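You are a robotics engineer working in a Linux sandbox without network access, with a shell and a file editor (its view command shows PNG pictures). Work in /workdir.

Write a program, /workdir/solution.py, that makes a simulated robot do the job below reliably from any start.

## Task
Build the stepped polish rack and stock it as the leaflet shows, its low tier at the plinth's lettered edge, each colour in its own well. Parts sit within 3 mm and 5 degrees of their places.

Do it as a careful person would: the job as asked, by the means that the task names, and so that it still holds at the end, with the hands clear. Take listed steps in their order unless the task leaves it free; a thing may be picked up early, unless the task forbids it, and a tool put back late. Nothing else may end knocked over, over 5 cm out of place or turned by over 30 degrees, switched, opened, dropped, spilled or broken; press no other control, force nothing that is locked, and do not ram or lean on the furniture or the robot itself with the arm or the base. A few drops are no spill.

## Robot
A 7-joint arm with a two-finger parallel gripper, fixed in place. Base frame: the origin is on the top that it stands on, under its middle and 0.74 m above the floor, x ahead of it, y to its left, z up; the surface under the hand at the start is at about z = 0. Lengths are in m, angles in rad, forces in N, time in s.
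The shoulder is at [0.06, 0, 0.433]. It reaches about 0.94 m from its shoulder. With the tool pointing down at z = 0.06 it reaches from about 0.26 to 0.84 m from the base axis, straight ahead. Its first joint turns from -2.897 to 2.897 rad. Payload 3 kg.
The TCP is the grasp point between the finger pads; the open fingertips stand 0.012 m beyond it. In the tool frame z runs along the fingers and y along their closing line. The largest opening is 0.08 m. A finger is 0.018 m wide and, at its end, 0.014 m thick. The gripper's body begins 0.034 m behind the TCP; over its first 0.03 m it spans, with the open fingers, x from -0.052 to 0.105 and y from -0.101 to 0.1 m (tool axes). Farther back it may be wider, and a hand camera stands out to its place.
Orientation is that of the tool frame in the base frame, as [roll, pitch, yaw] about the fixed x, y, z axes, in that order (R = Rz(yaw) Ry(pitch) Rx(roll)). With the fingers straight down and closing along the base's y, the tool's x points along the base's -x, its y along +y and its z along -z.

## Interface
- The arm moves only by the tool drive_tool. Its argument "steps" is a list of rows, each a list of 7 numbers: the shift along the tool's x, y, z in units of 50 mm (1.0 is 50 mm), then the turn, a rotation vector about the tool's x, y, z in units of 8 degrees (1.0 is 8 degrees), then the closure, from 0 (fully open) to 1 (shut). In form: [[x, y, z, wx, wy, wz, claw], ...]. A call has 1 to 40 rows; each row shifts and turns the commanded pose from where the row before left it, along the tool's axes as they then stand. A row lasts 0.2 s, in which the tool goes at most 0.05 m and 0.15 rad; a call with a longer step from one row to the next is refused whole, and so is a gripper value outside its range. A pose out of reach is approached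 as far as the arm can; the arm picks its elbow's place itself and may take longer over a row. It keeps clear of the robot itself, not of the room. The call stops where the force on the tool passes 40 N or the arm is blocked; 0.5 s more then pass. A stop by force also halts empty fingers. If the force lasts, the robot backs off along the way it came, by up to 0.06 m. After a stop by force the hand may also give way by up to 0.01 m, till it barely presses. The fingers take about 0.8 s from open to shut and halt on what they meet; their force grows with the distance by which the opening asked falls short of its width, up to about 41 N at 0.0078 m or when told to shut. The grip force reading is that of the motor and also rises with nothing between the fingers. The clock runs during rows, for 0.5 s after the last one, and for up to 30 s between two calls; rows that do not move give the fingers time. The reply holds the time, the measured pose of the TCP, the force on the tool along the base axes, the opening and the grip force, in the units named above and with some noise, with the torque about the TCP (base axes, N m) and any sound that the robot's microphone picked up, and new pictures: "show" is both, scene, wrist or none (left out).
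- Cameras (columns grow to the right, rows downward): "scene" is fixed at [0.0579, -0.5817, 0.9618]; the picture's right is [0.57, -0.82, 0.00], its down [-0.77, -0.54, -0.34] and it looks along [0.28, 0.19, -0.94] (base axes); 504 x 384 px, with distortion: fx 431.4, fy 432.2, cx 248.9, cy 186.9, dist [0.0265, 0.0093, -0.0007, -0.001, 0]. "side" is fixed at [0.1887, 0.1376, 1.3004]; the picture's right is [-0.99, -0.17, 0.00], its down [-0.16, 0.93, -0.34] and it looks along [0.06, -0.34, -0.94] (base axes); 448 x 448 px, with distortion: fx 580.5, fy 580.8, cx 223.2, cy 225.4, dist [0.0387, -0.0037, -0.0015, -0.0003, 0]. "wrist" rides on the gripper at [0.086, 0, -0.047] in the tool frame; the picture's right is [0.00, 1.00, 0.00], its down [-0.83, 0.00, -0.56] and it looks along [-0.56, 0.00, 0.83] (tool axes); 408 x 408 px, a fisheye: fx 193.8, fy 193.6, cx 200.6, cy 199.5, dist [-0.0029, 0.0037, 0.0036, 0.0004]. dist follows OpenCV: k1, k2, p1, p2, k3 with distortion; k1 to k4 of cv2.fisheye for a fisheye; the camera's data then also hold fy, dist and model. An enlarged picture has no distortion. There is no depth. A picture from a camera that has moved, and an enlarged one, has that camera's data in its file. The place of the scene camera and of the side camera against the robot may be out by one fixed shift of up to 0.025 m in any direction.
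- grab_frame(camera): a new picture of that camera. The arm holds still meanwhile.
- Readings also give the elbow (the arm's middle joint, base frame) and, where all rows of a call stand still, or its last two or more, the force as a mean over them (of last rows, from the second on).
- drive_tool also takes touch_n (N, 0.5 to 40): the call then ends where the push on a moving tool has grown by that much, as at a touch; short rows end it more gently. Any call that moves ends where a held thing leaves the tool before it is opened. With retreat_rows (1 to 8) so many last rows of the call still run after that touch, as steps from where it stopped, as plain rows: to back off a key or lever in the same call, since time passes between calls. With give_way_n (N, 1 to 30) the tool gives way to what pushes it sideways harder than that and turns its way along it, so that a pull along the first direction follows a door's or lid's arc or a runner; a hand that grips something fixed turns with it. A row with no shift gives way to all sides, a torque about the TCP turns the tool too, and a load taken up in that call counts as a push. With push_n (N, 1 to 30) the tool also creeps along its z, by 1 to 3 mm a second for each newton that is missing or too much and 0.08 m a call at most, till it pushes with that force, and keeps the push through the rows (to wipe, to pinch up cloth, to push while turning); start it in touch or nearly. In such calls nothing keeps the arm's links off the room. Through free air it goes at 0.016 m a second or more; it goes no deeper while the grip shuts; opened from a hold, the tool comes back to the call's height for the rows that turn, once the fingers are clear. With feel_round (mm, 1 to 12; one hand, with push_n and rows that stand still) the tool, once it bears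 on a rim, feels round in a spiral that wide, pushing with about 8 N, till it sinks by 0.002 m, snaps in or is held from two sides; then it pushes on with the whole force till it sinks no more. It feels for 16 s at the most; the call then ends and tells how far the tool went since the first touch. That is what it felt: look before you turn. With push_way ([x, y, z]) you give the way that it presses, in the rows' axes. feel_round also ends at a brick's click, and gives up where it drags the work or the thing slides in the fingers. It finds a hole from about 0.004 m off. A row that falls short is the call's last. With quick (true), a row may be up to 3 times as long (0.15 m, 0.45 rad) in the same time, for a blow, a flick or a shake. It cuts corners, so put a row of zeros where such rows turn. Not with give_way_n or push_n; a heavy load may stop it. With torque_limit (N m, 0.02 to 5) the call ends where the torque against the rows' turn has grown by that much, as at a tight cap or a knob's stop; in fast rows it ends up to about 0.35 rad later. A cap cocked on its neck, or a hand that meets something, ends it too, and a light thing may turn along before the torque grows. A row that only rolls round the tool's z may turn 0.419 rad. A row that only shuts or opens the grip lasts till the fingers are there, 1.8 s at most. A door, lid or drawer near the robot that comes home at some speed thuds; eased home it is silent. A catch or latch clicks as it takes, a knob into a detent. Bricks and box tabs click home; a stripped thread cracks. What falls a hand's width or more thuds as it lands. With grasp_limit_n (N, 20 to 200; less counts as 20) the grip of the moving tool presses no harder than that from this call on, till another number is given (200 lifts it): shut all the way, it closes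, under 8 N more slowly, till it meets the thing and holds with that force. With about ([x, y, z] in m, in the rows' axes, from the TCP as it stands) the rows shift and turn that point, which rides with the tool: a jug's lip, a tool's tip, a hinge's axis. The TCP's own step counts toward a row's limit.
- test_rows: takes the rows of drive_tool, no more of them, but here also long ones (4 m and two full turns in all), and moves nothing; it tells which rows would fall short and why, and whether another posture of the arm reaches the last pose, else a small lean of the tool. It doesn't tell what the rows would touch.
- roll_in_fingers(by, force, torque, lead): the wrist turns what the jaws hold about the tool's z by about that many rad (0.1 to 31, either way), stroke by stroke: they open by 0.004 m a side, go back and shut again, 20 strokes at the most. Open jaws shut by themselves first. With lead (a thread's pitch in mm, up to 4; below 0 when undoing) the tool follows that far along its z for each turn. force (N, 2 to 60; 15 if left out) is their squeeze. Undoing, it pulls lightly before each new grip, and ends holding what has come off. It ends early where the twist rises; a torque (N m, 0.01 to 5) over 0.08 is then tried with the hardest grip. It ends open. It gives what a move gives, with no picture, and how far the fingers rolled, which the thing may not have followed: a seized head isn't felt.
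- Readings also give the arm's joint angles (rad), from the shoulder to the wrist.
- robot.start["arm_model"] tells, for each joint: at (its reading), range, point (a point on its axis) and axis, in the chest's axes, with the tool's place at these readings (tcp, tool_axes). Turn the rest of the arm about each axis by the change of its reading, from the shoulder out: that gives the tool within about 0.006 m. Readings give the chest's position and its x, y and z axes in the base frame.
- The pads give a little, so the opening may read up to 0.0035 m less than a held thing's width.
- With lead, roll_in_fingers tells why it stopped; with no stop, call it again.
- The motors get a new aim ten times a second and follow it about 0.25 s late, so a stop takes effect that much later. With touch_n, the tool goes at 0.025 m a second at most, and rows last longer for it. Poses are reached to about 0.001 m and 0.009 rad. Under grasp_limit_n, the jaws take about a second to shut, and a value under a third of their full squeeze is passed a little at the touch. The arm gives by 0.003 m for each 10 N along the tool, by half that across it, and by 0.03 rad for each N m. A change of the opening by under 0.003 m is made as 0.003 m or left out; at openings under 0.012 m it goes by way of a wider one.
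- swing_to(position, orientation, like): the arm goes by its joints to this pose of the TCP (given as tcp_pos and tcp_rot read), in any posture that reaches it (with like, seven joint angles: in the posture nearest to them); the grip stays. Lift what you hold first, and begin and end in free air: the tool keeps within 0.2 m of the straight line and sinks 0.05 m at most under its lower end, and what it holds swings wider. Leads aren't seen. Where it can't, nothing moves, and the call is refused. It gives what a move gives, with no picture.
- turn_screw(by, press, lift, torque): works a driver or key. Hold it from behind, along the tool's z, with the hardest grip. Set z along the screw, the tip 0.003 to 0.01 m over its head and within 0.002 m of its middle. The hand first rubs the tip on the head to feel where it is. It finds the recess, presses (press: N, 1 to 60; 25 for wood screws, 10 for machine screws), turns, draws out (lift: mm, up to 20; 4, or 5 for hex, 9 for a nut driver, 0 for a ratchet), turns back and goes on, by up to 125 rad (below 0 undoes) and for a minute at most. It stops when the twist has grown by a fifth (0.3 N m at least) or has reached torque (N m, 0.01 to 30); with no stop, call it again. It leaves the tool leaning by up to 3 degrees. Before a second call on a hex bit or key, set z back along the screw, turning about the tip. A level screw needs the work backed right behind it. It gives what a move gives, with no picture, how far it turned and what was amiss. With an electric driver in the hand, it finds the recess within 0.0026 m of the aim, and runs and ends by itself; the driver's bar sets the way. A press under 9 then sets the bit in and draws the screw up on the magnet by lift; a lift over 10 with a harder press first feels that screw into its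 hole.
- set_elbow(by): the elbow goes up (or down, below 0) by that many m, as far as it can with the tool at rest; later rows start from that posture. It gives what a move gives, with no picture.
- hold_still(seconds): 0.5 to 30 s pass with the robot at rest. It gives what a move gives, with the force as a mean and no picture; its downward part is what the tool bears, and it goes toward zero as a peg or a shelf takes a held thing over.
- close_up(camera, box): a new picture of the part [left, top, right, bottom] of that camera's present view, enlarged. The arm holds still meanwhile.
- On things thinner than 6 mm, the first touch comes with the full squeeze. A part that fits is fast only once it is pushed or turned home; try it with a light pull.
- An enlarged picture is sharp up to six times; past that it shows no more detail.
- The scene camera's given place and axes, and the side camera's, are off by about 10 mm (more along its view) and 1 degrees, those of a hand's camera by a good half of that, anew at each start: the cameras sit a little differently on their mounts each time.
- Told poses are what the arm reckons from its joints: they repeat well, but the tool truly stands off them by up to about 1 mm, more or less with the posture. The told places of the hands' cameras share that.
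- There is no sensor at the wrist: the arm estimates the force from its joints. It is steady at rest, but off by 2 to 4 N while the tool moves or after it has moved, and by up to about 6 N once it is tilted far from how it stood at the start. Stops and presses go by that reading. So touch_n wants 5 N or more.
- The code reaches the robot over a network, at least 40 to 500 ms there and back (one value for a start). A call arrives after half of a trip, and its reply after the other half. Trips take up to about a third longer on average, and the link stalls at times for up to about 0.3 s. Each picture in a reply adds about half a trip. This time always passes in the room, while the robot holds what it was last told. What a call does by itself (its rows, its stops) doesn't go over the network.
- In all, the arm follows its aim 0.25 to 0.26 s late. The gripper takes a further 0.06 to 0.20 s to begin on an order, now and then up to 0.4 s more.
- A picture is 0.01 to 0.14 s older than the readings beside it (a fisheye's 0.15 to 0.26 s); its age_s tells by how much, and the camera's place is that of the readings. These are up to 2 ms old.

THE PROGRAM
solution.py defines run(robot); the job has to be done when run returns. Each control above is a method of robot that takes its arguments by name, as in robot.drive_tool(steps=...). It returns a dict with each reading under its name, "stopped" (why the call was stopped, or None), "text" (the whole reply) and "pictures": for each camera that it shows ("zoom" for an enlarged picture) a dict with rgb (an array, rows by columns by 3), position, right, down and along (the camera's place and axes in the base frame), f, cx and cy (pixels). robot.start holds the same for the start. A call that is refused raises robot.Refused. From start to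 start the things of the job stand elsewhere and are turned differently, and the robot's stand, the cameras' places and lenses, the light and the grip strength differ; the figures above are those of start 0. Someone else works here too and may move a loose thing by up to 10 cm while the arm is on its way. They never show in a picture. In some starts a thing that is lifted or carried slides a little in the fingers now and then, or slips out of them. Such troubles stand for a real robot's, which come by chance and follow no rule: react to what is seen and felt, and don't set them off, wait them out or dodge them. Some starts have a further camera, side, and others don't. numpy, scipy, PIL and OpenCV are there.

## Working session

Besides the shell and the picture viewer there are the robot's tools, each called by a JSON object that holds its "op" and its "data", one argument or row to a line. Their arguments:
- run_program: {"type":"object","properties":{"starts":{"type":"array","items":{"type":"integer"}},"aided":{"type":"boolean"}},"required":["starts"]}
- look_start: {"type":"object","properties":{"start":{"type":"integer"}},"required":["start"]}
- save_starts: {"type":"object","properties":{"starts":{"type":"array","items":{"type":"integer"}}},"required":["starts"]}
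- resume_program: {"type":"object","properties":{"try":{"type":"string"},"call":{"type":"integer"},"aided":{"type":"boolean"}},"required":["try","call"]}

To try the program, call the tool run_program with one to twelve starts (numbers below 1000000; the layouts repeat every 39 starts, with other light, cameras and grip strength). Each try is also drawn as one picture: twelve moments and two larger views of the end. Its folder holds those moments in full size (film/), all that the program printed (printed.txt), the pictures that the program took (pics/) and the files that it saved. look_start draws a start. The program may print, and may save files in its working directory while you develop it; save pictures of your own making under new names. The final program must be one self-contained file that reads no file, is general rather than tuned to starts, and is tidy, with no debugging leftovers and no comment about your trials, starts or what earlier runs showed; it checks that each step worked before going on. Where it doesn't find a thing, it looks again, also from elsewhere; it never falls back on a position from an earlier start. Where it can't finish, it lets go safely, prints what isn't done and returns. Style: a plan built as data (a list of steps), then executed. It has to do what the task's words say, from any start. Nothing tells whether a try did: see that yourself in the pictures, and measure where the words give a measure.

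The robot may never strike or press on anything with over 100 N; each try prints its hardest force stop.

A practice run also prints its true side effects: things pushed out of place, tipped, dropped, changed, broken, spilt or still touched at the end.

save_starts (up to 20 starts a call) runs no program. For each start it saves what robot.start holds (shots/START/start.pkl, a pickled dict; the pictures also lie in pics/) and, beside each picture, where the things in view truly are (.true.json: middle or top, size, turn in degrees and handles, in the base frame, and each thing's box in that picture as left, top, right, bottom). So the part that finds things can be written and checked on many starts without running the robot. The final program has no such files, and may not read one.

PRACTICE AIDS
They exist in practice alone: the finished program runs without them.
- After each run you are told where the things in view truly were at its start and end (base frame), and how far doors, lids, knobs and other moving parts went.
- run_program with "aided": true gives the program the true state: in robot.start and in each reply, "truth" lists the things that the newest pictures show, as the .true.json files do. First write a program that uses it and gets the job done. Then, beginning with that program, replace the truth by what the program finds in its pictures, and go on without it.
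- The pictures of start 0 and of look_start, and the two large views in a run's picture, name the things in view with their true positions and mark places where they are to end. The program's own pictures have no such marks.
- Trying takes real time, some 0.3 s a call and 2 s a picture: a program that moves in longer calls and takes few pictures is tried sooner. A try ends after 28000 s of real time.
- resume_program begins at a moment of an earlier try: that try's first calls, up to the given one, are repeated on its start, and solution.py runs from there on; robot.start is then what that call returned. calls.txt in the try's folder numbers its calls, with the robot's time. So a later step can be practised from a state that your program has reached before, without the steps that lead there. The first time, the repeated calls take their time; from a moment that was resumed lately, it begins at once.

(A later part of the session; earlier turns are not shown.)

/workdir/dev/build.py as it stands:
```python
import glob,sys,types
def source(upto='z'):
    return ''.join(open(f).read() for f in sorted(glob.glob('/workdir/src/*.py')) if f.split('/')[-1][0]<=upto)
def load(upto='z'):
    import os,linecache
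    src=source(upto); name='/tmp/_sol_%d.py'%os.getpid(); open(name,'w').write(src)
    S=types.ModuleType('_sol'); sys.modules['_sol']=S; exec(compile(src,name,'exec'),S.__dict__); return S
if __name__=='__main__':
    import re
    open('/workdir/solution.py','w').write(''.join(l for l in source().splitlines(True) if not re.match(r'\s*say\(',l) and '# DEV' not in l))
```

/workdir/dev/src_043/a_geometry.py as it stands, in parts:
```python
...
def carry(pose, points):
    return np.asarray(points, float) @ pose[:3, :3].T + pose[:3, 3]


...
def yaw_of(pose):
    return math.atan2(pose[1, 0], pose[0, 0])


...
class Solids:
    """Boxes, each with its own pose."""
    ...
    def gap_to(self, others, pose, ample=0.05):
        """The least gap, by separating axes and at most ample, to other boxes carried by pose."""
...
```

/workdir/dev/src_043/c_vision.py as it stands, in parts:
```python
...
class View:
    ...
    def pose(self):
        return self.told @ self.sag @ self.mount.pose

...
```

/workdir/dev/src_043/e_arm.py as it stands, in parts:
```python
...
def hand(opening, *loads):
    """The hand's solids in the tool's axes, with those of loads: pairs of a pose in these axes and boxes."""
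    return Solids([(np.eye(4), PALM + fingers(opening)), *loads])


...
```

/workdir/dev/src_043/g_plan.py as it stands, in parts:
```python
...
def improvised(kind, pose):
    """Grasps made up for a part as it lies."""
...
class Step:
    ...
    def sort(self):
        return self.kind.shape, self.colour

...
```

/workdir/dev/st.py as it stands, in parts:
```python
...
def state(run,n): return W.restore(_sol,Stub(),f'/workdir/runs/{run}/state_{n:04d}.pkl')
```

```bash
cd /workdir; grep -v "^ *#[0-9]* " runs/043_start204/log.txt | sed -n '/rail of the middle tier: the part slipped/,$p' | head -50 | cut -c1-200; ls runs/043_start204/state*; cat dev/t11.py; cat dev/st.py
```

```text
PRINT rail of the middle tier: the part slipped out of the fingers
STEP rail of the middle tier #258 t=448
   fit fit_rack #267: plinth [ 0.5  0.5  0.3 -0.1 -0.2  6.4] 0.54 0.21 0.56 0.58 0.58 0.81 
   rack share 0.66 of 2943
   fit seated #267: rail [-0.1  0.6  0.1 21.7 -0.1 -0.6] 0.23 
   fit seated #267: rail [ -0.    0.1  -0.2 -21.8   8.8   0.5] 0.16 
   fit seated #267: rail [ 1.  -0.3 -2.3 34.4 17.4 -4.5] 0.23 
   seated? rail of the middle tier [-0.05  0.73  0.05 21.71 -0.06 -0.57] 0.23 475
   fit refitted #267: rail [-1.2  1.8 -0.2  0.1  0.1  6.4] 0.54 
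   review rail  [-1.25  1.76 -0.19] 0.54 372
   fit refitted #267: bottle [ 0.2  1.5 -0.  -0.1 -0.   0.1] 0.42 
   fit refitted #267: bottle [-0.8  1.   0.   0.  -0.1 -0.4] 0.53 
   review bottle yellow [-0.81  0.95  0.07] 0.53 215
   fit refitted #267: bottle [-0.6 -0.3 -0.   0.  -0.1  2.1] 0.39 
   fit refitted #267: bottle [-0.8 -0.6  0.3  0.1 -0.2  0.9] 0.66 
   review bottle blue [-0.77 -0.59  0.09] 0.66 248
   fit refitted #267: bottle [ 0.2  1.4  0.  -0.  -0.1  0.7] 0.36 
   fit refitted #267: bottle [-0.5  0.6  0.2  0.1 -0.   0.1] 0.55 
   review bottle purple [-0.48  0.64  0.12] 0.55 222
   fit refitted #267: bottle [-0.6  0.2 -0.   0.   0.   2.5] 0.35 
   fit refitted #267: bottle [-0.2  0.  -0.1 -0.  -0.1  6.5] 0.55 
   review bottle black [-0.23  0.03 -0.25] 0.55 326
   fit half_seated #267: rail [ 0.2  3.7 -0.2 19.9 19.9  0.5] 0.22 
   fit half_seated #267: rail [-1.7 -0.1 -1.3  2.4 -3.2  8.7] 0.08 
   fit half_seated #267: rail [ -1.3   3.5  -1.8 -12.   64.9   1.4] 0.10 
   fit half_seated #267: rail [ -3.1   1.    2.2 -13.2 -74.  -49.9] 0.05 
   fit half_seated #267: rail [ -3.1   2.8  -0.8  33.  -60.1  -1.1] 0.13 
   fit rummage #267: rail [ -0.3  -1.3   0.7  85.2 -24.4  -8. ] 0.48 
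   fit rummage #267: rail [  1.4  -1.1   2.5 -19.  -32.5 -10.5] 0.52 
   fit rummage #267: rail [  2.7  -1.1   2.3  -8.1 -29.6 -12.6] 0.52 
   fit rummage #267: rail [  1.3  -1.3   2.3  -3.8 -27.7 -12.1] 0.55 
   fit rummage #267: rail [  1.4  -2.2   1.5  66.3 -23.2  -8.2] 0.59 
   fit rummage #267: rail [ -0.3  -3.2   3.6 140.3  26.7 -18.3] 0.57 
   fit rummage #267: rail [  -1.1    0.4    4.4 -112.6   13.   -16.5] 0.56 
   fit rummage #267: rail [  -1.1    1.4    0.9 -170.2  -33.7  -22.5] 0.68 
   fit rummage #267: rail [   1.6    1.6    1.5 -228.2   27.4  -12. ] 0.71 
   fit rummage #267: rail [   1.8    1.6   -1.3 -260.2  -33.7  -23.4] 0.74 
   fit rummage #267: rail [   1.5    0.1   -0.4 -191.1  -38.   -17.4] 0.78 
   fit rummage #267: rail [  1.6  -1.3   2.1 -47.  -47.8 -13.5] 0.78 
   fit rummage #267: rail [  0.7  -1.8   1.6 -21.  -21.5 -15.8] 0.79 
   fit rummage #267: rail [   0.7   -1.9   -0.9  159.  -144.    48.8] 0.80 
   fit rummage #267: rail [   0.1   -1.4   -4.8  -35.1 -144.8   47.9] 0.78 
   fit rummage #267: rail [  -0.1   -0.1   -4.8 -144.6  -95.9   41.8] 0.74 
   fit rummage #267: rail [  -0.3    0.2   -4.7 -129.1  -65.4   37.3] 0.72 
   fit rummage #267: rail [  -0.2    0.8   -4.8 -157.5  -60.7   39.9] 0.70 
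   fit rummage #267: rail [  -1.4    2.1   -4.2 -223.3  -75.6   45.3] 0.69 
   fit rummage #267: rail [ -2.4  -0.3  -2.4 -55.1 -85.   30.9] 0.58 
   fit rummage #267: rail [ -3.1  -1.6  -2.4  32.  -86.4  21.2] 0.58 
   fit rummage #267: rail [ -2.3  -0.9  -2.2 -20.1 -82.9  27.9] 0.55 
   fit rummage #267: rail [  0.7  -0.9  -2.5 -11.2 -84.8  23.1] 0.54 
runs/043_start204/state_0000.pkl
runs/043_start204/state_0035.pkl
runs/043_start204/state_0052.pkl
runs/043_start204/state_0060.pkl
runs/043_start204/state_0087.pkl
runs/043_start204/state_0115.pkl
runs/043_start204/state_0143.pkl
runs/043_start204/state_0172.pkl
runs/043_start204/state_0204.pkl
runs/043_start204/state_0244.pkl
runs/043_start204/state_0258.pkl
runs/043_start204/state_0277.pkl
runs/043_start204/state_0286.pkl
runs/043_start204/state_0320.pkl
runs/043_start204/state_0341.pkl
runs/043_start204/state_0403.pkl
runs/043_start204/state_0464.pkl
runs/043_start204/state_0483.pkl
runs/043_start204/state_0491.pkl
runs/043_start204/state_0513.pkl
runs/043_start204/state_0533.pkl
runs/043_start204/state_0540.pkl
runs/043_start204/state_0561.pkl
from lab import *
import time
def bench_for(s):
    B=Bench(); T=true_bodies(s); pl=[b for b in T if b.shape is PLINTH][0]
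    B.built['plinth']=pl; B.loose=[b for b in T if b is not pl]
    cols=iter("red orange yellow green teal blue purple pink black".split())
    for b in B.loose:
        if b.shape is BOTTLE: b.colour=next(cols)
    bt=[b for b in B.loose if b.shape is BOTTLE]; S=lambda:Solids([(b.pose,b.shape.solids) for b in B.bodies])
    for c in cols:
        for d in sorted(itertools.product(np.arange(-.12,.13,.02),repeat=2),key=lambda d:np.hypot(*d)):
            p=shift(*np.mean([b.pose[:3,3] for b in bt],0)+(*d,0))
            if S().gap_to(BOTTLE.body,p)>.028 and np.linalg.norm((p[:3,3]-SHOULDER)[:2])>.35: B.loose.append(Body(BOTTLE,p,c)); break
    rot=s in (10,21,28,30)
    r=[b for b in T if b.shape is RAIL]; far=max(r,key=lambda b:b.place[0])
    B.loose.append(Body(LEAFLET,(level(.49,.21,.004,-45*DEG) if rot else level(.505,far.place[1]+.08,.004,-90*DEG))@LEAFLET.rests[0]))
    d=unit((pl.place-SHOULDER)*(1,1,0)); pl.pose=shift(*d*float(os.environ.get('PUSH',0))*MM)@pl.pose
    B.ground+=[p for b in T for p in carry(b.pose,b.shape.corners)]
    return B
class Fake(Job):
    def __init__(j,B,verbose):
        j.bench=B; j.out=[]; j.verbose=verbose; j.moved=[]; j.grasp=None; j.step=None
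        class A: pass
        j.arm=A(); j.arm.joints=np.array([-.3,-.3,0,2.68,0,.76,0]); j.arm.goal=forward(j.arm.joints)[0][0]; j.arm.opening=.08; j.arm.holding=None
    def go(j,pose,joints):
        room,so=j.bench.room(),j.solids()
        try: r=passage(room,so,j.arm.goal,j.arm.joints,pose,joints)
        except Hindrance:
            j.bench.balks.append(pose); j.out.append('HIND')
            if os.environ.get('DUMP'): import pickle; pickle.dump((room,so,j.arm.goal,j.arm.joints,pose,joints),open(os.environ['DUMP'],'wb')); os._exit(0)
            raise
        first=[q for p,q in rises(room,so,j.arm.goal,j.arm.joints) if gap(p[-1],r[0][-1])[0]<1e-6][0]; st=[first]+r[1]; c=room.gap_along(np.vstack([swept(a,b) for a,b in zip(st,st[1:])]),so)
        sg=min(roominess(room,j.solids(LONGEST_SLIDE),p) for p in [*forward(np.vstack([swept(a,b) for a,b in zip(st,st[1:])]))[0],*r[2]]) if j.bench.held else 1
        j.arm.goal,j.arm.joints=pose,joints
        return '%d%s%s'%(c*1000,'p'*(len(r[1])-1),'N'*int(sg<.002)),min(c,sg+.008)
    def take(j,kind,tr):
        j.arm.opening=tr.grasp.opening; j.c1=j.go(along(tr.take.way,tr.take.pose@tr.grasp.pose)[-1],tr.take.joints); j.tr=tr
        j.bench.pick_up(tr.part); j.grasp=replace(tr.grasp.settled); j.arm.opening=tr.grasp.width
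    def lay(j,leg,name):
        tr=j.tr; g=j.grasp; c2=j.go(along(leg.way,leg.pose@g.pose)[-1],leg.joints)
        hg=[j.bench.room().hand_gap(hand(g.opening),l.pose@g.pose)*1000 for l in (tr.take,leg)]
        if j.verbose or tr.cost>5 or min(hg)<2 or min(j.c1[1],c2[1])<.010 or name[0]=='R':
            j.out.append('%s:%.1f+%.1f+%.1f/w%d,%d°/%d,%d/%s,%s'%(name+('[%.0f,%.1f]'%(g.pose[0,3]*1000,g.pose[2,3]*1000-34.5) if g.width<.005 else ''),g.cost,tr.take.cost,tr.put.cost,g.width*1000,round(math.degrees(math.acos(min(1,-g.pose[2,2])))),*hg,j.c1[0],c2[0]))
        p=j.bench.held; j.bench.held=None; p.pose=leg.pose; return p
    def set_down(j,kind,leg): p=j.lay(leg,'R'); j.bench.loose.append(p); p.astray=True; p.pose=at_rest(kind,leg.pose)
    def insert(j,step,leg):
        p=j.lay(leg,step.name[:3] if step.kind is not RAILS else 'r'+step.name[12])
        if step.kind is TIERS:
            j.bench.held=p; g=j.arm.goal
            def drive(pose,**k): j.out.append('DRAW%.0f'%(gap(pose,j.arm.goal)[0]*1000)); j.arm.goal=pose
            j.arm.drive=drive; j.draw_outward(); j.arm.goal=g; j.bench.held=None; p.pose=j.bench.seat(step)
        j.bench.built[step.name]=p
def simulate(s,verbose=False,B=None,steps=PLAN):
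    B=B or bench_for(s); t0=time.time(); j=Fake(B,verbose); j.search=lambda sort:None
    for step in steps:
        parts=[b for b in B.loose if (b.shape,b.colour)==step.sort]
        if not parts: continue
        try:
            for _ in range(6):
                try: j.attempt(step)
                except Hindrance: pass
                if step.name in B.built: break
            else: raise Trouble
        except Trouble:
            j.out.append(step.name+':FAIL'); p=B.held or parts[0]; B.held=None; p.pose=B.seat(step); B.loose=[b for b in B.loose if b is not p]; B.built[step.name]=p
    print(s,'%.0fs'%(time.time()-t0),' '.join(j.out),flush=True)
if __name__=='__main__':
    for s in map(int,sys.argv[1:]): simulate(s,verbose=len(sys.argv)<3)
from lab import *
import pickle,wrap as W,_sol
class Stub:
    Refused=Exception
    start=dict(tcp_pos=[.4,0,.3],tcp_rot=[3.14,0,3.14],gripper_width=.08,stopped=None,**{'joint angles':[0,0,0,2.5,0,.6,0]})
def state(run,n): return W.restore(_sol,Stub(),f'/workdir/runs/{run}/state_{n:04d}.pkl')
```

```bash
cd /workdir; cat src/b_shapes.py | sed -n 1,256p
```

```text
# ---------------------------------------------------------------- the parts

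class Shape:
    """A thing in its own axes: boxes that enclose it, boxes that block the view, the edges it is known by, the ways
    it usually rests, those it may lie flat after a fall, those it may lean on other things, its holder, and the
    form of it that is fitted from close by. After a fall it is sought by its clue, about which it has these settings."""

    def __init__(self, name, solids, screens=None):
        self.name = name
        self.solids = solids
        self.screens = solids if screens is None else screens
        self.body = Solids([(np.eye(4), solids)])
        self.samples = np.zeros((0, 17))
        self.patches = []
        self.rests, self.falls, self.leans, self.holder, self.close = [np.eye(4)], [], [], None, self
        self.clue, self.settings = self, [np.eye(4)]
        self.corners = np.array([corner for solid in solids for corner in itertools.product(*solid.T)])
        self.middle = (self.corners.min(0) + self.corners.max(0)) / 2

    def underside(self, pose):
        return carry(pose, self.corners)[:, 2].min()

    def lowered(self, pose, floor=0.0):
        """The pose moved up or down till the shape just touches a floor."""
        return shift(z=floor - self.underside(pose)) @ pose

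    def include(self, other, place):
        """Takes in the edges of another shape that stands at a place."""
        self.samples = np.vstack([self.samples, other.samples + np.r_[place, np.zeros(14)]])

    def patch(self, points, tone, weight):
        """Points that show this tone, or with a weight below zero, that lie beside the thing and don't."""
        self.patches += [(np.array(point, float), tone, weight / len(points)) for point in points]

    def _add(self, points, tangents, outward=0.0, bright=0.0, radius=0.0, weight=1.0, flank=0.0, tinted=0.0, arc=0.0):
        rows = np.zeros((len(points), 17))
        rows[:, 0:3], rows[:, 3:6], rows[:, 6:9], rows[:, 9:12] = points, tangents, outward, bright
        rows[:, 12:16], rows[:, 16] = (radius, weight, flank, tinted), arc
        self.samples = np.vstack([self.samples, rows])

    def line(self, start, end, spacing=2.5 * MM, **kind):
        start, end = np.array(start, float), np.array(end, float)
        count = max(2, round(np.linalg.norm(end - start) / spacing))
        shares = (np.arange(count)[:, None] + 0.5) / count
        self._add(start + shares * (end - start), unit(end - start), **kind)

    def rectangle(self, x, y, z, brighter=0.0, spacing=2.5 * MM, weight=1.0):
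        """A level rectangle that is brighter inside (1), outside (-1) or either (0)."""
        for side, sign in ((0, 1), (1, -1)):
            self.line((x[0], y[side], z), (x[1], y[side], z), spacing, bright=EY * sign * brighter, weight=weight)
            self.line((x[side], y[0], z), (x[side], y[1], z), spacing, bright=EX * sign * brighter, weight=weight)

    def ring(self, centre, radius, count, brighter=0.0, outer=False, **kind):
        """A level circle; of an outer one, only the half towards the eye shows."""
        spokes = circle(1, 0, count)
        self._add(np.array(centre) + radius * spokes, np.cross(EZ, spokes), outer * spokes, -brighter * spokes, **kind)

    def knob(self, centre, direction, radius, count, limit, **kind):
        """The outline of something round that points in a direction; it counts unless the sight runs more than limit that way."""
        self._add([centre] * count, 0.0, direction, radius=radius, flank=limit, arc=np.linspace(-0.7, 0.7, count), **kind)

    def tube(self, start, end, radius, spacing=2.5 * MM, **kind):
        """The two outlines of a cylinder."""
        for flank in (1.0, -1.0):
            self.line(start, end, spacing, radius=radius, flank=flank, **kind)

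    def bevel(self, start, end, face, other, radius, **kind):
        """An eased edge between two faces with these normals."""
        corner = np.array(face, float) + other
        self.line(start - radius * corner, end - radius * corner, outward=unit(corner), radius=radius, **kind)

    def edges(self, eye):
        """Points, tangents, brighter sides, weights and tint flags of the edges as seen from eye."""
        rows = self.samples
        centres, tangents, outward = rows[:, 0:3], rows[:, 3:6], rows[:, 6:9]
        radius, weight, flank, arc = rows[:, 12:13], rows[:, 13], rows[:, 14:15], rows[:, 16:17]
        sight, knob = unit(centres - eye), ~tangents.any(1, keepdims=True)
        crown = unit(np.cross(sight, outward))
        tangents = np.where(knob, crown * np.cos(arc) + np.cross(sight, crown) * np.sin(arc), tangents)
        sideways = unit(np.cross(tangents, sight))
        facing = dot(sideways, outward)[:, None]
        crease = (flank == 0) & (radius > 0) & (np.abs(facing) < math.sqrt(0.5))
        normal = np.where(crease, outward, sideways * np.where(knob | (flank == 0), np.sign(facing), flank))
        away = dot(sight, outward)[:, None]
        weight = weight * np.where(crease, 0.15, np.where(knob, (away > -0.2) & (away < flank), (radius > 0) | (away <= 0)))[:, 0]
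        return centres + radius * normal, tangents, rows[:, 9:12], weight, rows[:, 15] > 0


# The kit's measures. Each part has its origin in the middle of its foot, x along the rack and y towards its back.
PLINTH_X, PLINTH_Y, PLINTH_TOP = 106 * MM, 86 * MM, 19 * MM
SIDE_X, SLOT_X, SLOT_Y, SLOT_DEPTH = 85 * MM, 5.5 * MM, 75.5 * MM, 12 * MM
SIDE_HALF, STEP_RUN, STEP_TOPS = 5 * MM, 50 * MM, (34 * MM, 69 * MM, 104 * MM)
PIN_RADIUS, PIN_HEIGHT = 3 * MM, 12 * MM
TIER_X, TIER_Y, TIER_TOP = 100 * MM, 23.5 * MM, 15 * MM
LEG_X, LEG_Y, LEG_DEPTH = 70 * MM, -16 * MM, 11.5 * MM
WELL_X, WELL_Y, WELL_RADIUS, WELL_DEPTH = 47 * MM, 4 * MM, 14.6 * MM, 11 * MM
BAR_HEIGHT, BAR_RADIUS, BEND = 34.5 * MM, 2.4 * MM, 5 * MM
BOTTLE_RADIUS, CAP_RADIUS, CAP_FOOT, CAP_TOP = 14 * MM, 7.5 * MM, 37 * MM, 68.3 * MM
TRAY_FLOOR = 8 * MM
LEAFLET_HALF, LEAFLET_LENGTH, LEAFLET_SLOPE = 0.21, 0.31, 60 * DEG
ROLLS = [turn(EX * roll * DEG) for roll in range(0, 360, 15)]


def slab(x, y, z):
    return box((-x, x), (-y, y), z)


def circle(radius, z, count):
    return np.array([radius * heading(2 * math.pi * k / count) + z * EZ for k in range(count)])


def brass_clue(along, beyond):
    """Bits of brass at these places along x, with none beside them or at the places beyond."""
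    shape = Shape("clue", [slab(max(along), MM, (-MM, MM))])
    shape.patch([x * EX for x in along], "glint", 1.0)
    shape.patch([(x, y, 0) for x in along for y in (-0.011, 0.011)], "glint", -0.6)
    shape.patch([x * EX for x in beyond], "glint", -0.3)
    shape.leans = [turn(EY * slope * DEG) for slope in range(0, 78, 6)]
    return shape


def plinth_shape():
    shape = Shape("plinth", [slab(PLINTH_X, PLINTH_Y, (0, PLINTH_TOP))])
    shape.rectangle((-PLINTH_X, PLINTH_X), (-PLINTH_Y, PLINTH_Y), PLINTH_TOP, weight=0.5)
    for x in (-SIDE_X, SIDE_X):
        shape.rectangle((x - SLOT_X, x + SLOT_X), (-SLOT_Y, SLOT_Y), PLINTH_TOP, brighter=-1)
    return shape


def pin_foot(step):
    return np.array([0, (step - 1) * STEP_RUN, STEP_TOPS[step]])


def side_shape(close=False):
    """Seen along its plane a side has few edges that run across it, so from close by the rims of its pins count too."""
    back, eased = 1.5 * STEP_RUN, 0.7 * MM
    boards = [box((-SIDE_HALF, SIDE_HALF), ((k - 1.5) * STEP_RUN, back), (0, top)) for k, top in enumerate(STEP_TOPS)]
    pins = [slab(PIN_RADIUS, PIN_RADIUS, (0, PIN_HEIGHT)) + pin_foot(k) for k in range(3)]
    shape = Shape("side", boards + pins, boards)
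    corners = [(-back, 0.012, -EY)]
    for k, top in enumerate(STEP_TOPS):
        corners += [((k - 1.5) * STEP_RUN, top, EZ), ((k - 0.5) * STEP_RUN, top, -EY if k < 2 else EY)]
        shape.tube(pin_foot(k) + EZ * MM, pin_foot(k) + EZ * 10 * MM, PIN_RADIUS, spacing=1.5 * MM, tinted=1)
        for height in (0, 10.2 * MM) if close else ():
            shape.ring(pin_foot(k) + height * EZ, PIN_RADIUS, 16, outer=not height, tinted=1, weight=2)
        nose = np.array([0, (k - 1.5) * STEP_RUN, top])
        shape.bevel(nose - 4 * MM * EX, nose + 4 * MM * EX, EZ, -EY, eased, spacing=1.5 * MM)
    corners.append((back, 0.004, EY))
    for (y0, z0, face), (y1, z1, _) in zip(corners, corners[1:]):
        for sign in (1, -1):
            start, end = np.array([[sign * SIDE_HALF, y0, z0], [sign * SIDE_HALF, y1, z1]])
            trim = 2 * MM * unit(end - start)
            shape.bevel(start + trim, end - trim, sign * EX, face, eased)
    for sign in (1, -1):
        start, end = np.array([[sign * SIDE_HALF, y, 0] for y in (0.002 - back, back - 0.002)])
        shape.bevel(start, end, sign * EX, -EZ, eased, spacing=4 * MM, weight=0.6)
    crest = np.array([0, back, STEP_TOPS[2]])
    shape.bevel(crest - 4 * MM * EX, crest + 4 * MM * EX, EZ, EY, eased, spacing=1.5 * MM)
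    shape.patch([pin_foot(k) + y * EY for k in range(3) for y in (-0.017, 0.017)], "wood", 0.4)
    shape.patch([(0, y, 0.01) for y in (-0.068, -0.05, 0.05, 0.068)], "wood", 0.3)
    shape.patch([(x, y, 0.01) for x in (-0.014, 0.014) for y in (-0.085, -0.06, 0.085)], "wood", -0.4)
    shape.falls = [shape.lowered(turn(EY * angle * DEG)) for angle in (90, -90)]
    rise = pin_foot(2) - pin_foot(1)
    pin_row = level(*pin_foot(1) + PIN_HEIGHT / 2 * EZ, math.pi / 2) @ turn(-EY * math.atan2(rise[2], rise[1]))
    shape.clue = brass_clue(np.array([-1, 0, 1]) * np.linalg.norm(rise), (-0.045, -0.018, 0.018, 0.045))
    shape.settings = [turn(EZ * end) @ roll @ inverse(pin_row) for end in (0, math.pi) for roll in ROLLS]
    shape.holder = Shape("jaws", [slab(0.01, 0.05, (0, 0.015))])
    return shape


def tier_shape():
    shape = Shape("tier", [slab(TIER_X, TIER_Y, (0, TIER_TOP))])
    shape.rectangle((-TIER_X, TIER_X), (-TIER_Y, TIER_Y), TIER_TOP, brighter=1)
    for sign in (1, -1):
        shape.ring((sign * SIDE_X, 0, TIER_TOP), 3.5 * MM, 16, brighter=-1)
        shape.ring((sign * LEG_X, LEG_Y, TIER_TOP), 2.9 * MM, 16, brighter=-1)
    for x in (-WELL_X, 0, WELL_X):
        shape.ring((x, WELL_Y, TIER_TOP), WELL_RADIUS, 32, brighter=-1)
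    shape.rectangle((-TIER_X, TIER_X), (-TIER_Y, TIER_Y), 0, spacing=4 * MM, weight=0.3)
    for x in (-SIDE_X, SIDE_X):
        shape.ring((x, 0, 0), 3.5 * MM, 16, brighter=-1, weight=0.3)
    shape.falls = [shape.lowered(turn(EX * angle * DEG)) for angle in (180, 90, -90)]
    shape.leans = [turn(EY * slope * DEG) @ roll for slope in range(0, 55, 9) for roll in ROLLS[::2]]
    shape.settings = [np.eye(4), turn(EZ * math.pi)] + [shift(z=TIER_TOP) @ turn(axis * math.pi) for axis in (EX, EY)]
    return shape


def rail_shape(tubes=1.0):
    """Seen along its plane a rail is told by its ends alone, so from close by its tubes weigh little."""
    bar = slab(LEG_X + BAR_RADIUS, BAR_RADIUS, (BAR_HEIGHT - BAR_RADIUS, BAR_HEIGHT + BAR_RADIUS))
    legs = [slab(BAR_RADIUS, BAR_RADIUS, (0, BAR_HEIGHT)) + x * EX for x in (-LEG_X, LEG_X)]
    core = 0.9 * BAR_RADIUS
    cores = [slab(LEG_X - BEND, core, (BAR_HEIGHT - core, BAR_HEIGHT + core))]
    cores += [slab(core, core, (3 * MM, BAR_HEIGHT - BEND)) + x * EX for x in (-LEG_X, LEG_X)]
    shape = Shape("rail", [bar] + legs, cores)
    shape.tube((7 * MM - LEG_X, 0, BAR_HEIGHT), (LEG_X - 7 * MM, 0, BAR_HEIGHT), BAR_RADIUS, tinted=1, weight=tubes)
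    for x in (-LEG_X, LEG_X):
        shape.tube((x, 0, 12 * MM), (x, 0, 28 * MM), BAR_RADIUS, spacing=1.5 * MM, tinted=1, weight=tubes)
        shape.tube((x, 0, 2 * MM), (x, 0, 12 * MM), BAR_RADIUS, spacing=1.5 * MM, tinted=1, weight=0.7 * tubes)
        shape.knob((x, 0, MM), -EZ, BAR_RADIUS, 8, 1.1, tinted=1)
        for angle in np.arange(5, 90, 20) * DEG:
            spoke = np.array([np.sign(x) * math.cos(angle), 0, math.sin(angle)])
            shape.knob((x - np.sign(x) * BEND, 0, BAR_HEIGHT - BEND) + BEND * spoke, spoke, BAR_RADIUS, 5, 0.2, tinted=1, weight=1.5)
    along = np.linspace(4 * MM - LEG_X, LEG_X - 4 * MM, 12)
    shape.patch([(x, 0, BAR_HEIGHT) for x in along], "brass", 1.0)
    shape.patch([(x, y, BAR_HEIGHT) for x in along[1::2] for y in (-0.009, 0.009)], "brass", -1.0)
    for reach, weight in ((-2 * MM, 0.2), (7 * MM, -0.2)):
        shape.patch([(sign * (LEG_X + reach), 0, BAR_HEIGHT) for sign in (1, -1)], "brass", weight)
    shape.clue = brass_clue(np.linspace(2 * MM - LEG_X, LEG_X - 2 * MM, 16), (-LEG_X - 0.008, LEG_X + 0.008))
    shape.settings = [roll @ shift(z=-BAR_HEIGHT) for roll in ROLLS]
    shape.holder = Shape("bushings", [slab(0.0075, 0.0075, (0, 0.012)) + x * EX for x in (-LEG_X, LEG_X)])
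    for x in (-LEG_X, LEG_X):
        shape.holder.ring((x, 0, 0.0124), 2.9 * MM, 16, brighter=-1)
        shape.holder.ring((x, 0, 0.0124), 7.7 * MM, 24, weight=0.3)
    return shape


def bottle_shape():
    def boxes(x, y, shoulder):
        return [slab(x * BOTTLE_RADIUS, y * BOTTLE_RADIUS, (0, shoulder)), slab(x * CAP_RADIUS, y * CAP_RADIUS, (CAP_FOOT, CAP_TOP))]

    cores = [core for x, y in ((0.72, 0.72), (0.94, 0.4), (0.4, 0.94)) for core in boxes(x, y, 0.032)]
    shape = Shape("bottle", boxes(0.95, 0.95, CAP_FOOT), cores)
    shape.tube((0, 0, 4 * MM), (0, 0, 30 * MM), BOTTLE_RADIUS + 0.1 * MM, spacing=1.5 * MM)
    shape.tube((0, 0, CAP_FOOT + 2 * MM), (0, 0, CAP_TOP - 2 * MM), CAP_RADIUS, spacing=1.5 * MM)
    shape.ring((0, 0, CAP_TOP), 6 * MM, 24)
    shape.ring((0, 0, CAP_FOOT), CAP_RADIUS, 32, outer=True)
    shape.ring((0, 0, 34.7 * MM), 12.5 * MM, 32, outer=True, weight=0.5)
    shape.ring((0, 0, 1.6 * MM), BOTTLE_RADIUS, 40, outer=True)
    shape.patch(np.vstack([circle(0.010, 0.01, 6), circle(0.010, 0.03, 6)]), "polish", 1.0)
    shape.patch(np.vstack([circle(0.022, 0.01, 8), circle(0.022, 0.03, 8)]), "polish", -1.0)
    shape.patch(np.vstack([circle(0.005, 0.05, 4), circle(0.005, 0.058, 4)]), "white", 0.25)
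    shape.corners = np.vstack([circle(BOTTLE_RADIUS, 0, 24), circle(BOTTLE_RADIUS, 0.031, 24), circle(CAP_RADIUS, CAP_TOP, 24)])
    shape.rests.append(shape.lowered(turn(EX * 90 * DEG)))
    shape.leans = [turn(EX * roll * DEG) for roll in range(0, 181, 18)]
    return shape


def leaflet_shape():
    half, length = LEAFLET_HALF, LEAFLET_LENGTH
    shape = Shape("leaflet", [box((-half, half), (0, length), (-0.01, 0))])
    shape.line((-half, 0, 0), (half, 0, 0), 4 * MM, bright=EY)
    for sign in (1, -1):
        shape.line((sign * half, 0, 0), (sign * half, 0.6 * length, 0), 6 * MM, bright=-sign * EX)
    across = np.linspace(0.008 - half, half - 0.008, 8)
    shape.patch([(x, y, 0) for x in across for y in (0.008, 0.12)], "white", 0.4)
    shape.patch([(x, -0.016, 0) for x in across] + [(x, 0.01, 0) for x in across[[0, -1]] * 1.12], "white", -0.4)
    shape.corners = shape.corners * (1, 1, 0)
    shape.rests = [turn(EX * LEAFLET_SLOPE)]
    return shape


PLINTH, SIDE, TIER, RAIL, BOTTLE = plinth_shape(), side_shape(), tier_shape(), rail_shape(), bottle_shape()
LEAFLET, SIDE.close, RAIL.close = leaflet_shape(), side_shape(close=True), rail_shape(0.1)
```

```bash
cd /workdir/dev; cat > t97.py <<'E'
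from lab import *
import st,time
J=st.state('043_start204',483); B=J.bench
np.set_printoptions(precision=1,suppress=True,linewidth=150)
for b in B.bodies+B.fixtures: print(b.shape.name,b.colour,b.place*1000,'%.0f'%(yaw_of(b.pose)/DEG),b.astray)
r=[b for b in B.loose if b.shape is RAIL][0]; print(r.pose)
print(B.balks and len(B.balks))
room=B.room(r)
for g in improvised(RAILS,r.pose):
    tool=r.pose@g.pose; bare=hand(g.opening)
    gaps=[(Solids([(b.pose,b.shape.solids)]).gap_to(bare,tool)*1000,b.shape.name+b.colour) for b in B.bodies+B.fixtures if b is not r]
    gaps.sort()
    low=carry(tool,PALM_CORNERS)[:,2].min()*1000
    if gaps[0][0]>-12: print(tool[:3,3]*1000,tool[:3,2]*10,tool[:3,0]*10,[(round(a),n) for a,n in gaps[:2]],round(low))
E
OMP_NUM_THREADS=1 python3 t97.py
```

```text
leaflet  [ 586.3 -400.8  138.9] -88 False
bottle red [  61.3 -427.    34.1] 0 False
bottle orange [ 321.1 -515.1   42.2] 0 False
bottle yellow [ 242.7 -408.8   42.1] -0 False
bottle green [ 267.6 -532.    42.2] 0 False
bottle teal [ 111.4 -426.9   14.1] -65 False
bottle blue [ 325.  -464.1   42.3] 0 False
bottle purple [ 255.7 -467.    42.2] -0 False
bottle pink [ 117.3 -534.8   34.2] -0 False
bottle black [ 345.2 -409.6   42.3] -0 False
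rail  [ 361.7 -317.9    6.9] 1 True
plinth  [ 339.3 -199.8    9.5] -164 False
side  [ 421.  -176.4   65. ] -164 False
side  [ 257.5 -223.2   65. ] -164 False
tier  [ 325.5 -151.7   48.5] -164 False
tier  [ 339.3 -199.8   83.5] -164 False
tier  [ 353.  -247.9  118.5] -164 False
rail  [ 321.1 -136.3   62.9] -164 False
rail  [ 334.8 -184.4   97.9] -164 False
jaws  [402.1  59.7  16.3] -180 False
jaws  [451.6  60.2  16.3] -180 False
bushings  [ 382.7 -464.    13.9] -90 False
bushings  [ 417.7 -464.9   14. ] -90 False
bushings  [ 452.7 -463.6   13.5] -90 False
[[ 1.   0.1  0.   0.4]
 [ 0.  -0.1 -1.  -0.3]
 [-0.1  1.  -0.1  0. ]
 [ 0.   0.   0.   1. ]]
[]
[ 364.7 -333.9   11.2] [-2.4 -0.  -9.7] [-9.7 -0.1  2.4] [(-5, 'tier'), (-2, 'bottleblack')] 39
[ 364.7 -333.9   13.8] [-2.4 -0.  -9.7] [-9.7 -0.1  2.4] [(-8, 'tier'), (-2, 'bottleblack')] 41
[ 364.7 -333.9   16.4] [-2.4 -0.  -9.7] [-9.7 -0.1  2.4] [(-10, 'tier'), (-2, 'bottleblack')] 44
[ 364.7 -333.9   11.2] [-2.4 -0.  -9.7] [ 9.7  0.1 -2.4] [(-5, 'tier'), (-2, 'bottleblack')] 27
[ 364.7 -333.9   13.8] [-2.4 -0.  -9.7] [ 9.7  0.1 -2.4] [(-8, 'tier'), (-2, 'bottleblack')] 29
[ 364.7 -333.9   16.4] [-2.4 -0.  -9.7] [ 9.7  0.1 -2.4] [(-10, 'tier'), (-2, 'bottleblack')] 32
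[ 367.5 -333.8   12.2] [-4.7 -0.1 -8.8] [ 8.8  0.1 -4.7] [(-11, 'side'), (-5, 'tier')] 2
[ 367.5 -333.8   14.8] [-4.7 -0.1 -8.8] [ 8.8  0.1 -4.7] [(-11, 'side'), (-8, 'tier')] 5
[ 367.5 -333.8   17.4] [-4.7 -0.1 -8.8] [ 8.8  0.1 -4.7] [(-11, 'side'), (-10, 'tier')] 8
[ 369.  -336.3   16.6] [-6.   1.7 -7.8] [-8.  -1.2  5.9] [(-12, 'tier'), (-8, 'side')] 11
[ 370.3 -336.3   16.4] [-7.1  1.5 -6.9] [-7.1 -1.5  6.9] [(-11, 'side'), (-8, 'bushings')] 5
[ 364.7 -331.6   15.4] [-2.4 -2.1 -9.5] [-9.7  0.2  2.4] [(-10, 'tier'), (0, 'bottleblack')] 24
[ 364.7 -331.6   15.4] [-2.4 -2.1 -9.5] [ 9.7 -0.2 -2.4] [(-10, 'tier'), (0, 'bottleblack')] 24
[ 386.8 -333.5    9.4] [ -0.   0. -10.] [-10.   -0.1  -0. ] [(2, 'tier'), (2, 'bottleblack')] 43
[ 386.8 -333.5   12. ] [ -0.   0. -10.] [-10.   -0.1  -0. ] [(-1, 'tier'), (2, 'bottleblack')] 46
[ 386.8 -333.5    9.4] [ -0.   0. -10.] [10.   0.1  0. ] [(2, 'tier'), (2, 'bottleblack')] 43
[ 386.8 -333.5   12. ] [ -0.   0. -10.] [10.   0.1  0. ] [(-1, 'tier'), (2, 'bottleblack')] 46
[ 392.6 -336.3   16.5] [-4.8  1.8 -8.6] [-8.7 -1.   4.7] [(-9, 'tier'), (-7, 'side')] 16
[ 394.  -336.3   16.6] [-6.   1.7 -7.8] [-8.  -1.2  5.9] [(-9, 'side'), (-6, 'tier')] 11
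[ 395.3 -336.3   16.4] [-7.1  1.5 -6.9] [-7.1 -1.5  6.9] [(-10, 'side'), (-2, 'bushings')] 5
[ 392.4 -336.3   16.4] [-4.7  1.8 -8.6] [ 8.8  1.  -4.6] [(-9, 'tier'), (-7, 'side')] 4
[ 393.3 -336.3   16.6] [-5.4  1.7 -8.2] [ 8.4  1.1 -5.3] [(-12, 'leaflet'), (-9, 'side')] -5
[ 386.7 -331.4   13.7] [ 0.1 -2.1 -9.8] [-10.   -0.3  -0. ] [(-11, 'tier'), (8, 'tier')] 29
[ 386.7 -331.4   13.7] [ 0.1 -2.1 -9.8] [10.   0.3  0. ] [(-11, 'tier'), (8, 'tier')] 29
[ 344.1 -334.1   12.9] [-6.  -0.1 -8. ] [-8.  -0.1  6. ] [(-5, 'bottleblack'), (-2, 'tier')] 15
[ 344.1 -334.1   15.5] [-6.  -0.1 -8. ] [-8.  -0.1  6. ] [(-5, 'bottleblack'), (-4, 'tier')] 18
[ 344.1 -334.1   18.1] [-6.  -0.1 -8. ] [-8.  -0.1  6. ] [(-7, 'tier'), (-5, 'bottleblack')] 21
[ 345.4 -334.1   12.7] [-7.1 -0.1 -7.1] [-7.1 -0.1  7.1] [(-7, 'side'), (1, 'bushings')] 6
[ 345.4 -334.1   15.3] [-7.1 -0.1 -7.1] [-7.1 -0.1  7.1] [(-7, 'side'), (2, 'tier')] 8
[ 345.4 -334.1   17.9] [-7.1 -0.1 -7.1] [-7.1 -0.1  7.1] [(-7, 'side'), (-1, 'tier')] 11
[ 343.4 -334.2   18. ] [-5.4 -0.1 -8.4] [ 8.4  0.1 -5.4] [(-9, 'tier'), (-8, 'bottleblack')] -1
[ 342.6 -332.    16.5] [-4.8 -2.  -8.6] [-8.8  0.8  4.7] [(-10, 'tier'), (-8, 'bottleblack')] 16
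[ 342.6 -331.5   19. ] [-4.8 -2.  -8.6] [-8.8  0.8  4.7] [(-10, 'tier'), (-6, 'bottleblack')] 19
[ 344.  -332.    16.6] [-6.  -1.8 -7.8] [-8.   1.   5.9] [(-8, 'plinth'), (-5, 'tier')] 11
[ 344.  -331.4   19.1] [-6.  -1.8 -7.8] [-8.   1.   5.9] [(-6, 'tier'), (-5, 'plinth')] 14
[ 345.3 -331.4   19. ] [-7.  -1.7 -6.9] [-7.1  1.3  6.9] [(-11, 'plinth'), (-8, 'side')] 8
[ 342.5 -332.1   16.4] [-4.6 -2.  -8.6] [ 8.9 -0.7 -4.6] [(-10, 'tier'), (-8, 'bottleblack')] 4
[ 342.4 -331.5   19. ] [-4.6 -2.  -8.6] [ 8.9 -0.7 -4.6] [(-10, 'tier'), (-6, 'bottleblack')] 7
[ 343.3 -331.5   19.1] [-5.4 -1.9 -8.2] [ 8.4 -0.9 -5.3] [(-8, 'tier'), (-4, 'bottleblack')] -2
[ 406.7 -333.3    9.4] [ -0.   0. -10.] [-10.   -0.1  -0. ] [(-7, 'side'), (2, 'tier')] 43
[ 406.7 -333.3   12. ] [ -0.   0. -10.] [-10.   -0.1  -0. ] [(-7, 'side'), (-1, 'tier')] 46
[ 403.8 -333.3   11.2] [ 2.4  0.  -9.7] [-9.7 -0.1 -2.4] [(-5, 'tier'), (2, 'bottleblack')] 27
[ 403.8 -333.3   13.8] [ 2.4  0.  -9.7] [-9.7 -0.1 -2.4] [(-8, 'tier'), (3, 'bottleblack')] 29
[ 406.7 -333.3    9.4] [ -0.   0. -10.] [10.   0.1  0. ] [(-7, 'side'), (2, 'tier')] 43
[ 406.7 -333.3   12. ] [ -0.   0. -10.] [10.   0.1  0. ] [(-7, 'side'), (-1, 'tier')] 46
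[ 403.8 -333.3   11.2] [ 2.4  0.  -9.7] [9.7 0.1 2.4] [(-5, 'tier'), (2, 'bottleblack')] 39
[ 403.8 -333.3   13.8] [ 2.4  0.  -9.7] [9.7 0.1 2.4] [(-8, 'tier'), (3, 'bottleblack')] 41
[ 316.9 -334.5   11.2] [ -0.   0. -10.] [-10.   -0.1  -0. ] [(-9, 'tier'), (-7, 'bottleblack')] 45
[ 316.9 -334.5   13.8] [ -0.   0. -10.] [-10.   -0.1  -0. ] [(-9, 'tier'), (-6, 'bottleblack')] 48
[ 316.9 -334.5   16.4] [ -0.   0. -10.] [-10.   -0.1  -0. ] [(-9, 'tier'), (-6, 'bottleblack')] 50
[ 316.9 -334.5   11.2] [ -0.   0. -10.] [10.   0.1  0. ] [(-9, 'tier'), (-7, 'bottleblack')] 45
[ 316.9 -334.5   13.8] [ -0.   0. -10.] [10.   0.1  0. ] [(-9, 'tier'), (-6, 'bottleblack')] 48
[ 316.9 -334.5   16.4] [ -0.   0. -10.] [10.   0.1  0. ] [(-9, 'tier'), (-6, 'bottleblack')] 50
[ 324.1 -331.5   21.7] [-6.  -1.8 -7.8] [-8.   1.   5.9] [(-11, 'tier'), (-10, 'bottleblack')] 16
[ 325.3 -332.    19. ] [-7.  -1.7 -6.9] [-7.1  1.3  6.9] [(-11, 'plinth'), (-10, 'bottleblack')] 8
[ 325.3 -331.5   21.5] [-7.  -1.7 -6.9] [-7.1  1.3  6.9] [(-9, 'bottleblack'), (-9, 'plinth')] 10
[ 292.2 -317.5   16.7] [ -0.7  -0.  -10. ] [  0.1 -10.    0. ] [(-12, 'side'), (-8, 'tier')] 45
[ 292.3 -317.5   18.7] [ -0.7  -0.  -10. ] [  0.1 -10.    0. ] [(-12, 'side'), (-10, 'tier')] 47
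[ 292.5 -317.5   20.6] [ -0.7  -0.  -10. ] [  0.1 -10.    0. ] [(-12, 'tier'), (-12, 'side')] 49
[ 292.4 -320.4   18.6] [-0.7  2.4 -9.7] [-0.  -9.7 -2.4] [(-8, 'side'), (-5, 'tier')] 33
[ 292.5 -320.4   20.5] [-0.7  2.4 -9.7] [-0.  -9.7 -2.4] [(-7, 'side'), (-5, 'tier')] 35
[ 292.6 -320.4   22.4] [-0.7  2.4 -9.7] [-0.  -9.7 -2.4] [(-7, 'side'), (-6, 'tier')] 37
[ 292.5 -323.1   19.6] [-0.7  4.7 -8.8] [-0.2 -8.8 -4.7] [(1, 'side'), (2, 'plinth')] 9
[ 292.6 -323.1   21.5] [-0.7  4.7 -8.8] [-0.2 -8.8 -4.7] [(1, 'side'), (2, 'plinth')] 11
[ 292.7 -323.1   23.4] [-0.7  4.7 -8.8] [-0.2 -8.8 -4.7] [(1, 'side'), (2, 'bottleblue')] 13
[ 292.5 -324.    19.7] [-0.6  5.4 -8.4] [-0.2 -8.4 -5.4] [(1, 'bottleblack'), (2, 'plinth')] 0
[ 292.6 -324.    21.6] [-0.6  5.4 -8.4] [-0.2 -8.4 -5.4] [(2, 'bottleblack'), (2, 'plinth')] 2
[ 292.8 -324.    23.6] [-0.6  5.4 -8.4] [-0.2 -8.4 -5.4] [(2, 'plinth'), (3, 'bottleblue')] 4
[ 292.2 -319.5   16.5] [ -0.7  -0.  -10. ] [  0.1 -10.    0. ] [(-10, 'side'), (-8, 'tier')] 45
[ 292.3 -319.5   18.5] [ -0.7  -0.  -10. ] [  0.1 -10.    0. ] [(-10, 'side'), (-10, 'tier')] 46
[ 292.5 -319.5   20.4] [ -0.7  -0.  -10. ] [  0.1 -10.    0. ] [(-11, 'tier'), (-10, 'side')] 48
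[ 292.4 -322.4   18.3] [-0.7  2.4 -9.7] [-0.  -9.7 -2.4] [(-8, 'side'), (-3, 'tier')] 33
[ 292.5 -322.4   20.3] [-0.7  2.4 -9.7] [-0.  -9.7 -2.4] [(-7, 'side'), (-3, 'tier')] 35
[ 292.6 -322.4   22.2] [-0.7  2.4 -9.7] [-0.  -9.7 -2.4] [(-7, 'side'), (-4, 'tier')] 37
[ 292.5 -325.1   19.3] [-0.7  4.7 -8.8] [-0.2 -8.8 -4.7] [(2, 'bottleblue'), (3, 'side')] 9
[ 292.6 -325.1   21.3] [-0.7  4.7 -8.8] [-0.2 -8.8 -4.7] [(2, 'bottleblue'), (3, 'side')] 11
[ 292.7 -325.1   23.2] [-0.7  4.7 -8.8] [-0.2 -8.8 -4.7] [(2, 'bottleblue'), (3, 'side')] 13
[ 292.5 -326.    19.5] [-0.6  5.4 -8.4] [-0.2 -8.4 -5.4] [(-1, 'bottleblack'), (1, 'bottleyellow')] 0
[ 292.6 -326.    21.4] [-0.6  5.4 -8.4] [-0.2 -8.4 -5.4] [(0, 'bottleblack'), (2, 'bottleyellow')] 2
[ 292.8 -326.    23.3] [-0.6  5.4 -8.4] [-0.2 -8.4 -5.4] [(1, 'bottleblack'), (3, 'bottleblue')] 4
[ 292.2 -321.5   16.3] [ -0.7  -0.  -10. ] [  0.1 -10.    0. ] [(-8, 'side'), (-8, 'tier')] 44
[ 292.4 -321.5   18.2] [ -0.7  -0.  -10. ] [  0.1 -10.    0. ] [(-9, 'tier'), (-8, 'side')] 46
[ 292.5 -321.5   20.2] [ -0.7  -0.  -10. ] [  0.1 -10.    0. ] [(-10, 'tier'), (-8, 'side')] 48
[ 292.4 -324.4   18.1] [-0.7  2.4 -9.7] [-0.  -9.7 -2.4] [(-8, 'side'), (-1, 'tier')] 33
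[ 292.5 -324.4   20.1] [-0.7  2.4 -9.7] [-0.  -9.7 -2.4] [(-7, 'side'), (-1, 'tier')] 35
[ 292.7 -324.4   22. ] [-0.7  2.4 -9.7] [-0.  -9.7 -2.4] [(-7, 'side'), (-2, 'tier')] 37
[ 292.6 -327.1   21.1] [-0.7  4.7 -8.8] [-0.2 -8.8 -4.7] [(2, 'bottleblue'), (5, 'side')] 10
[ 292.8 -327.1   23. ] [-0.7  4.7 -8.8] [-0.2 -8.8 -4.7] [(2, 'bottleblue'), (5, 'side')] 12
[ 292.7 -328.    21.2] [-0.6  5.4 -8.4] [-0.2 -8.4 -5.4] [(-2, 'bottleblack'), (0, 'bottleyellow')] 2
[ 292.8 -328.    23.1] [-0.6  5.4 -8.4] [-0.2 -8.4 -5.4] [(-1, 'bottleblack'), (1, 'bottleyellow')] 3
[ 432.2 -315.5   12.7] [ -0.7  -0.  -10. ] [  0.1 -10.    0. ] [(-11, 'leaflet'), (6, 'tier')] 41
[ 432.1 -317.5   10.8] [ -0.7  -0.  -10. ] [  0.1 -10.    0. ] [(-12, 'leaflet'), (8, 'tier')] 39
[ 432.3 -317.5   12.7] [ -0.7  -0.  -10. ] [  0.1 -10.    0. ] [(-11, 'leaflet'), (8, 'tier')] 41
[ 432.2 -319.5   10.8] [ -0.7  -0.  -10. ] [  0.1 -10.    0. ] [(-12, 'leaflet'), (10, 'tier')] 39
```

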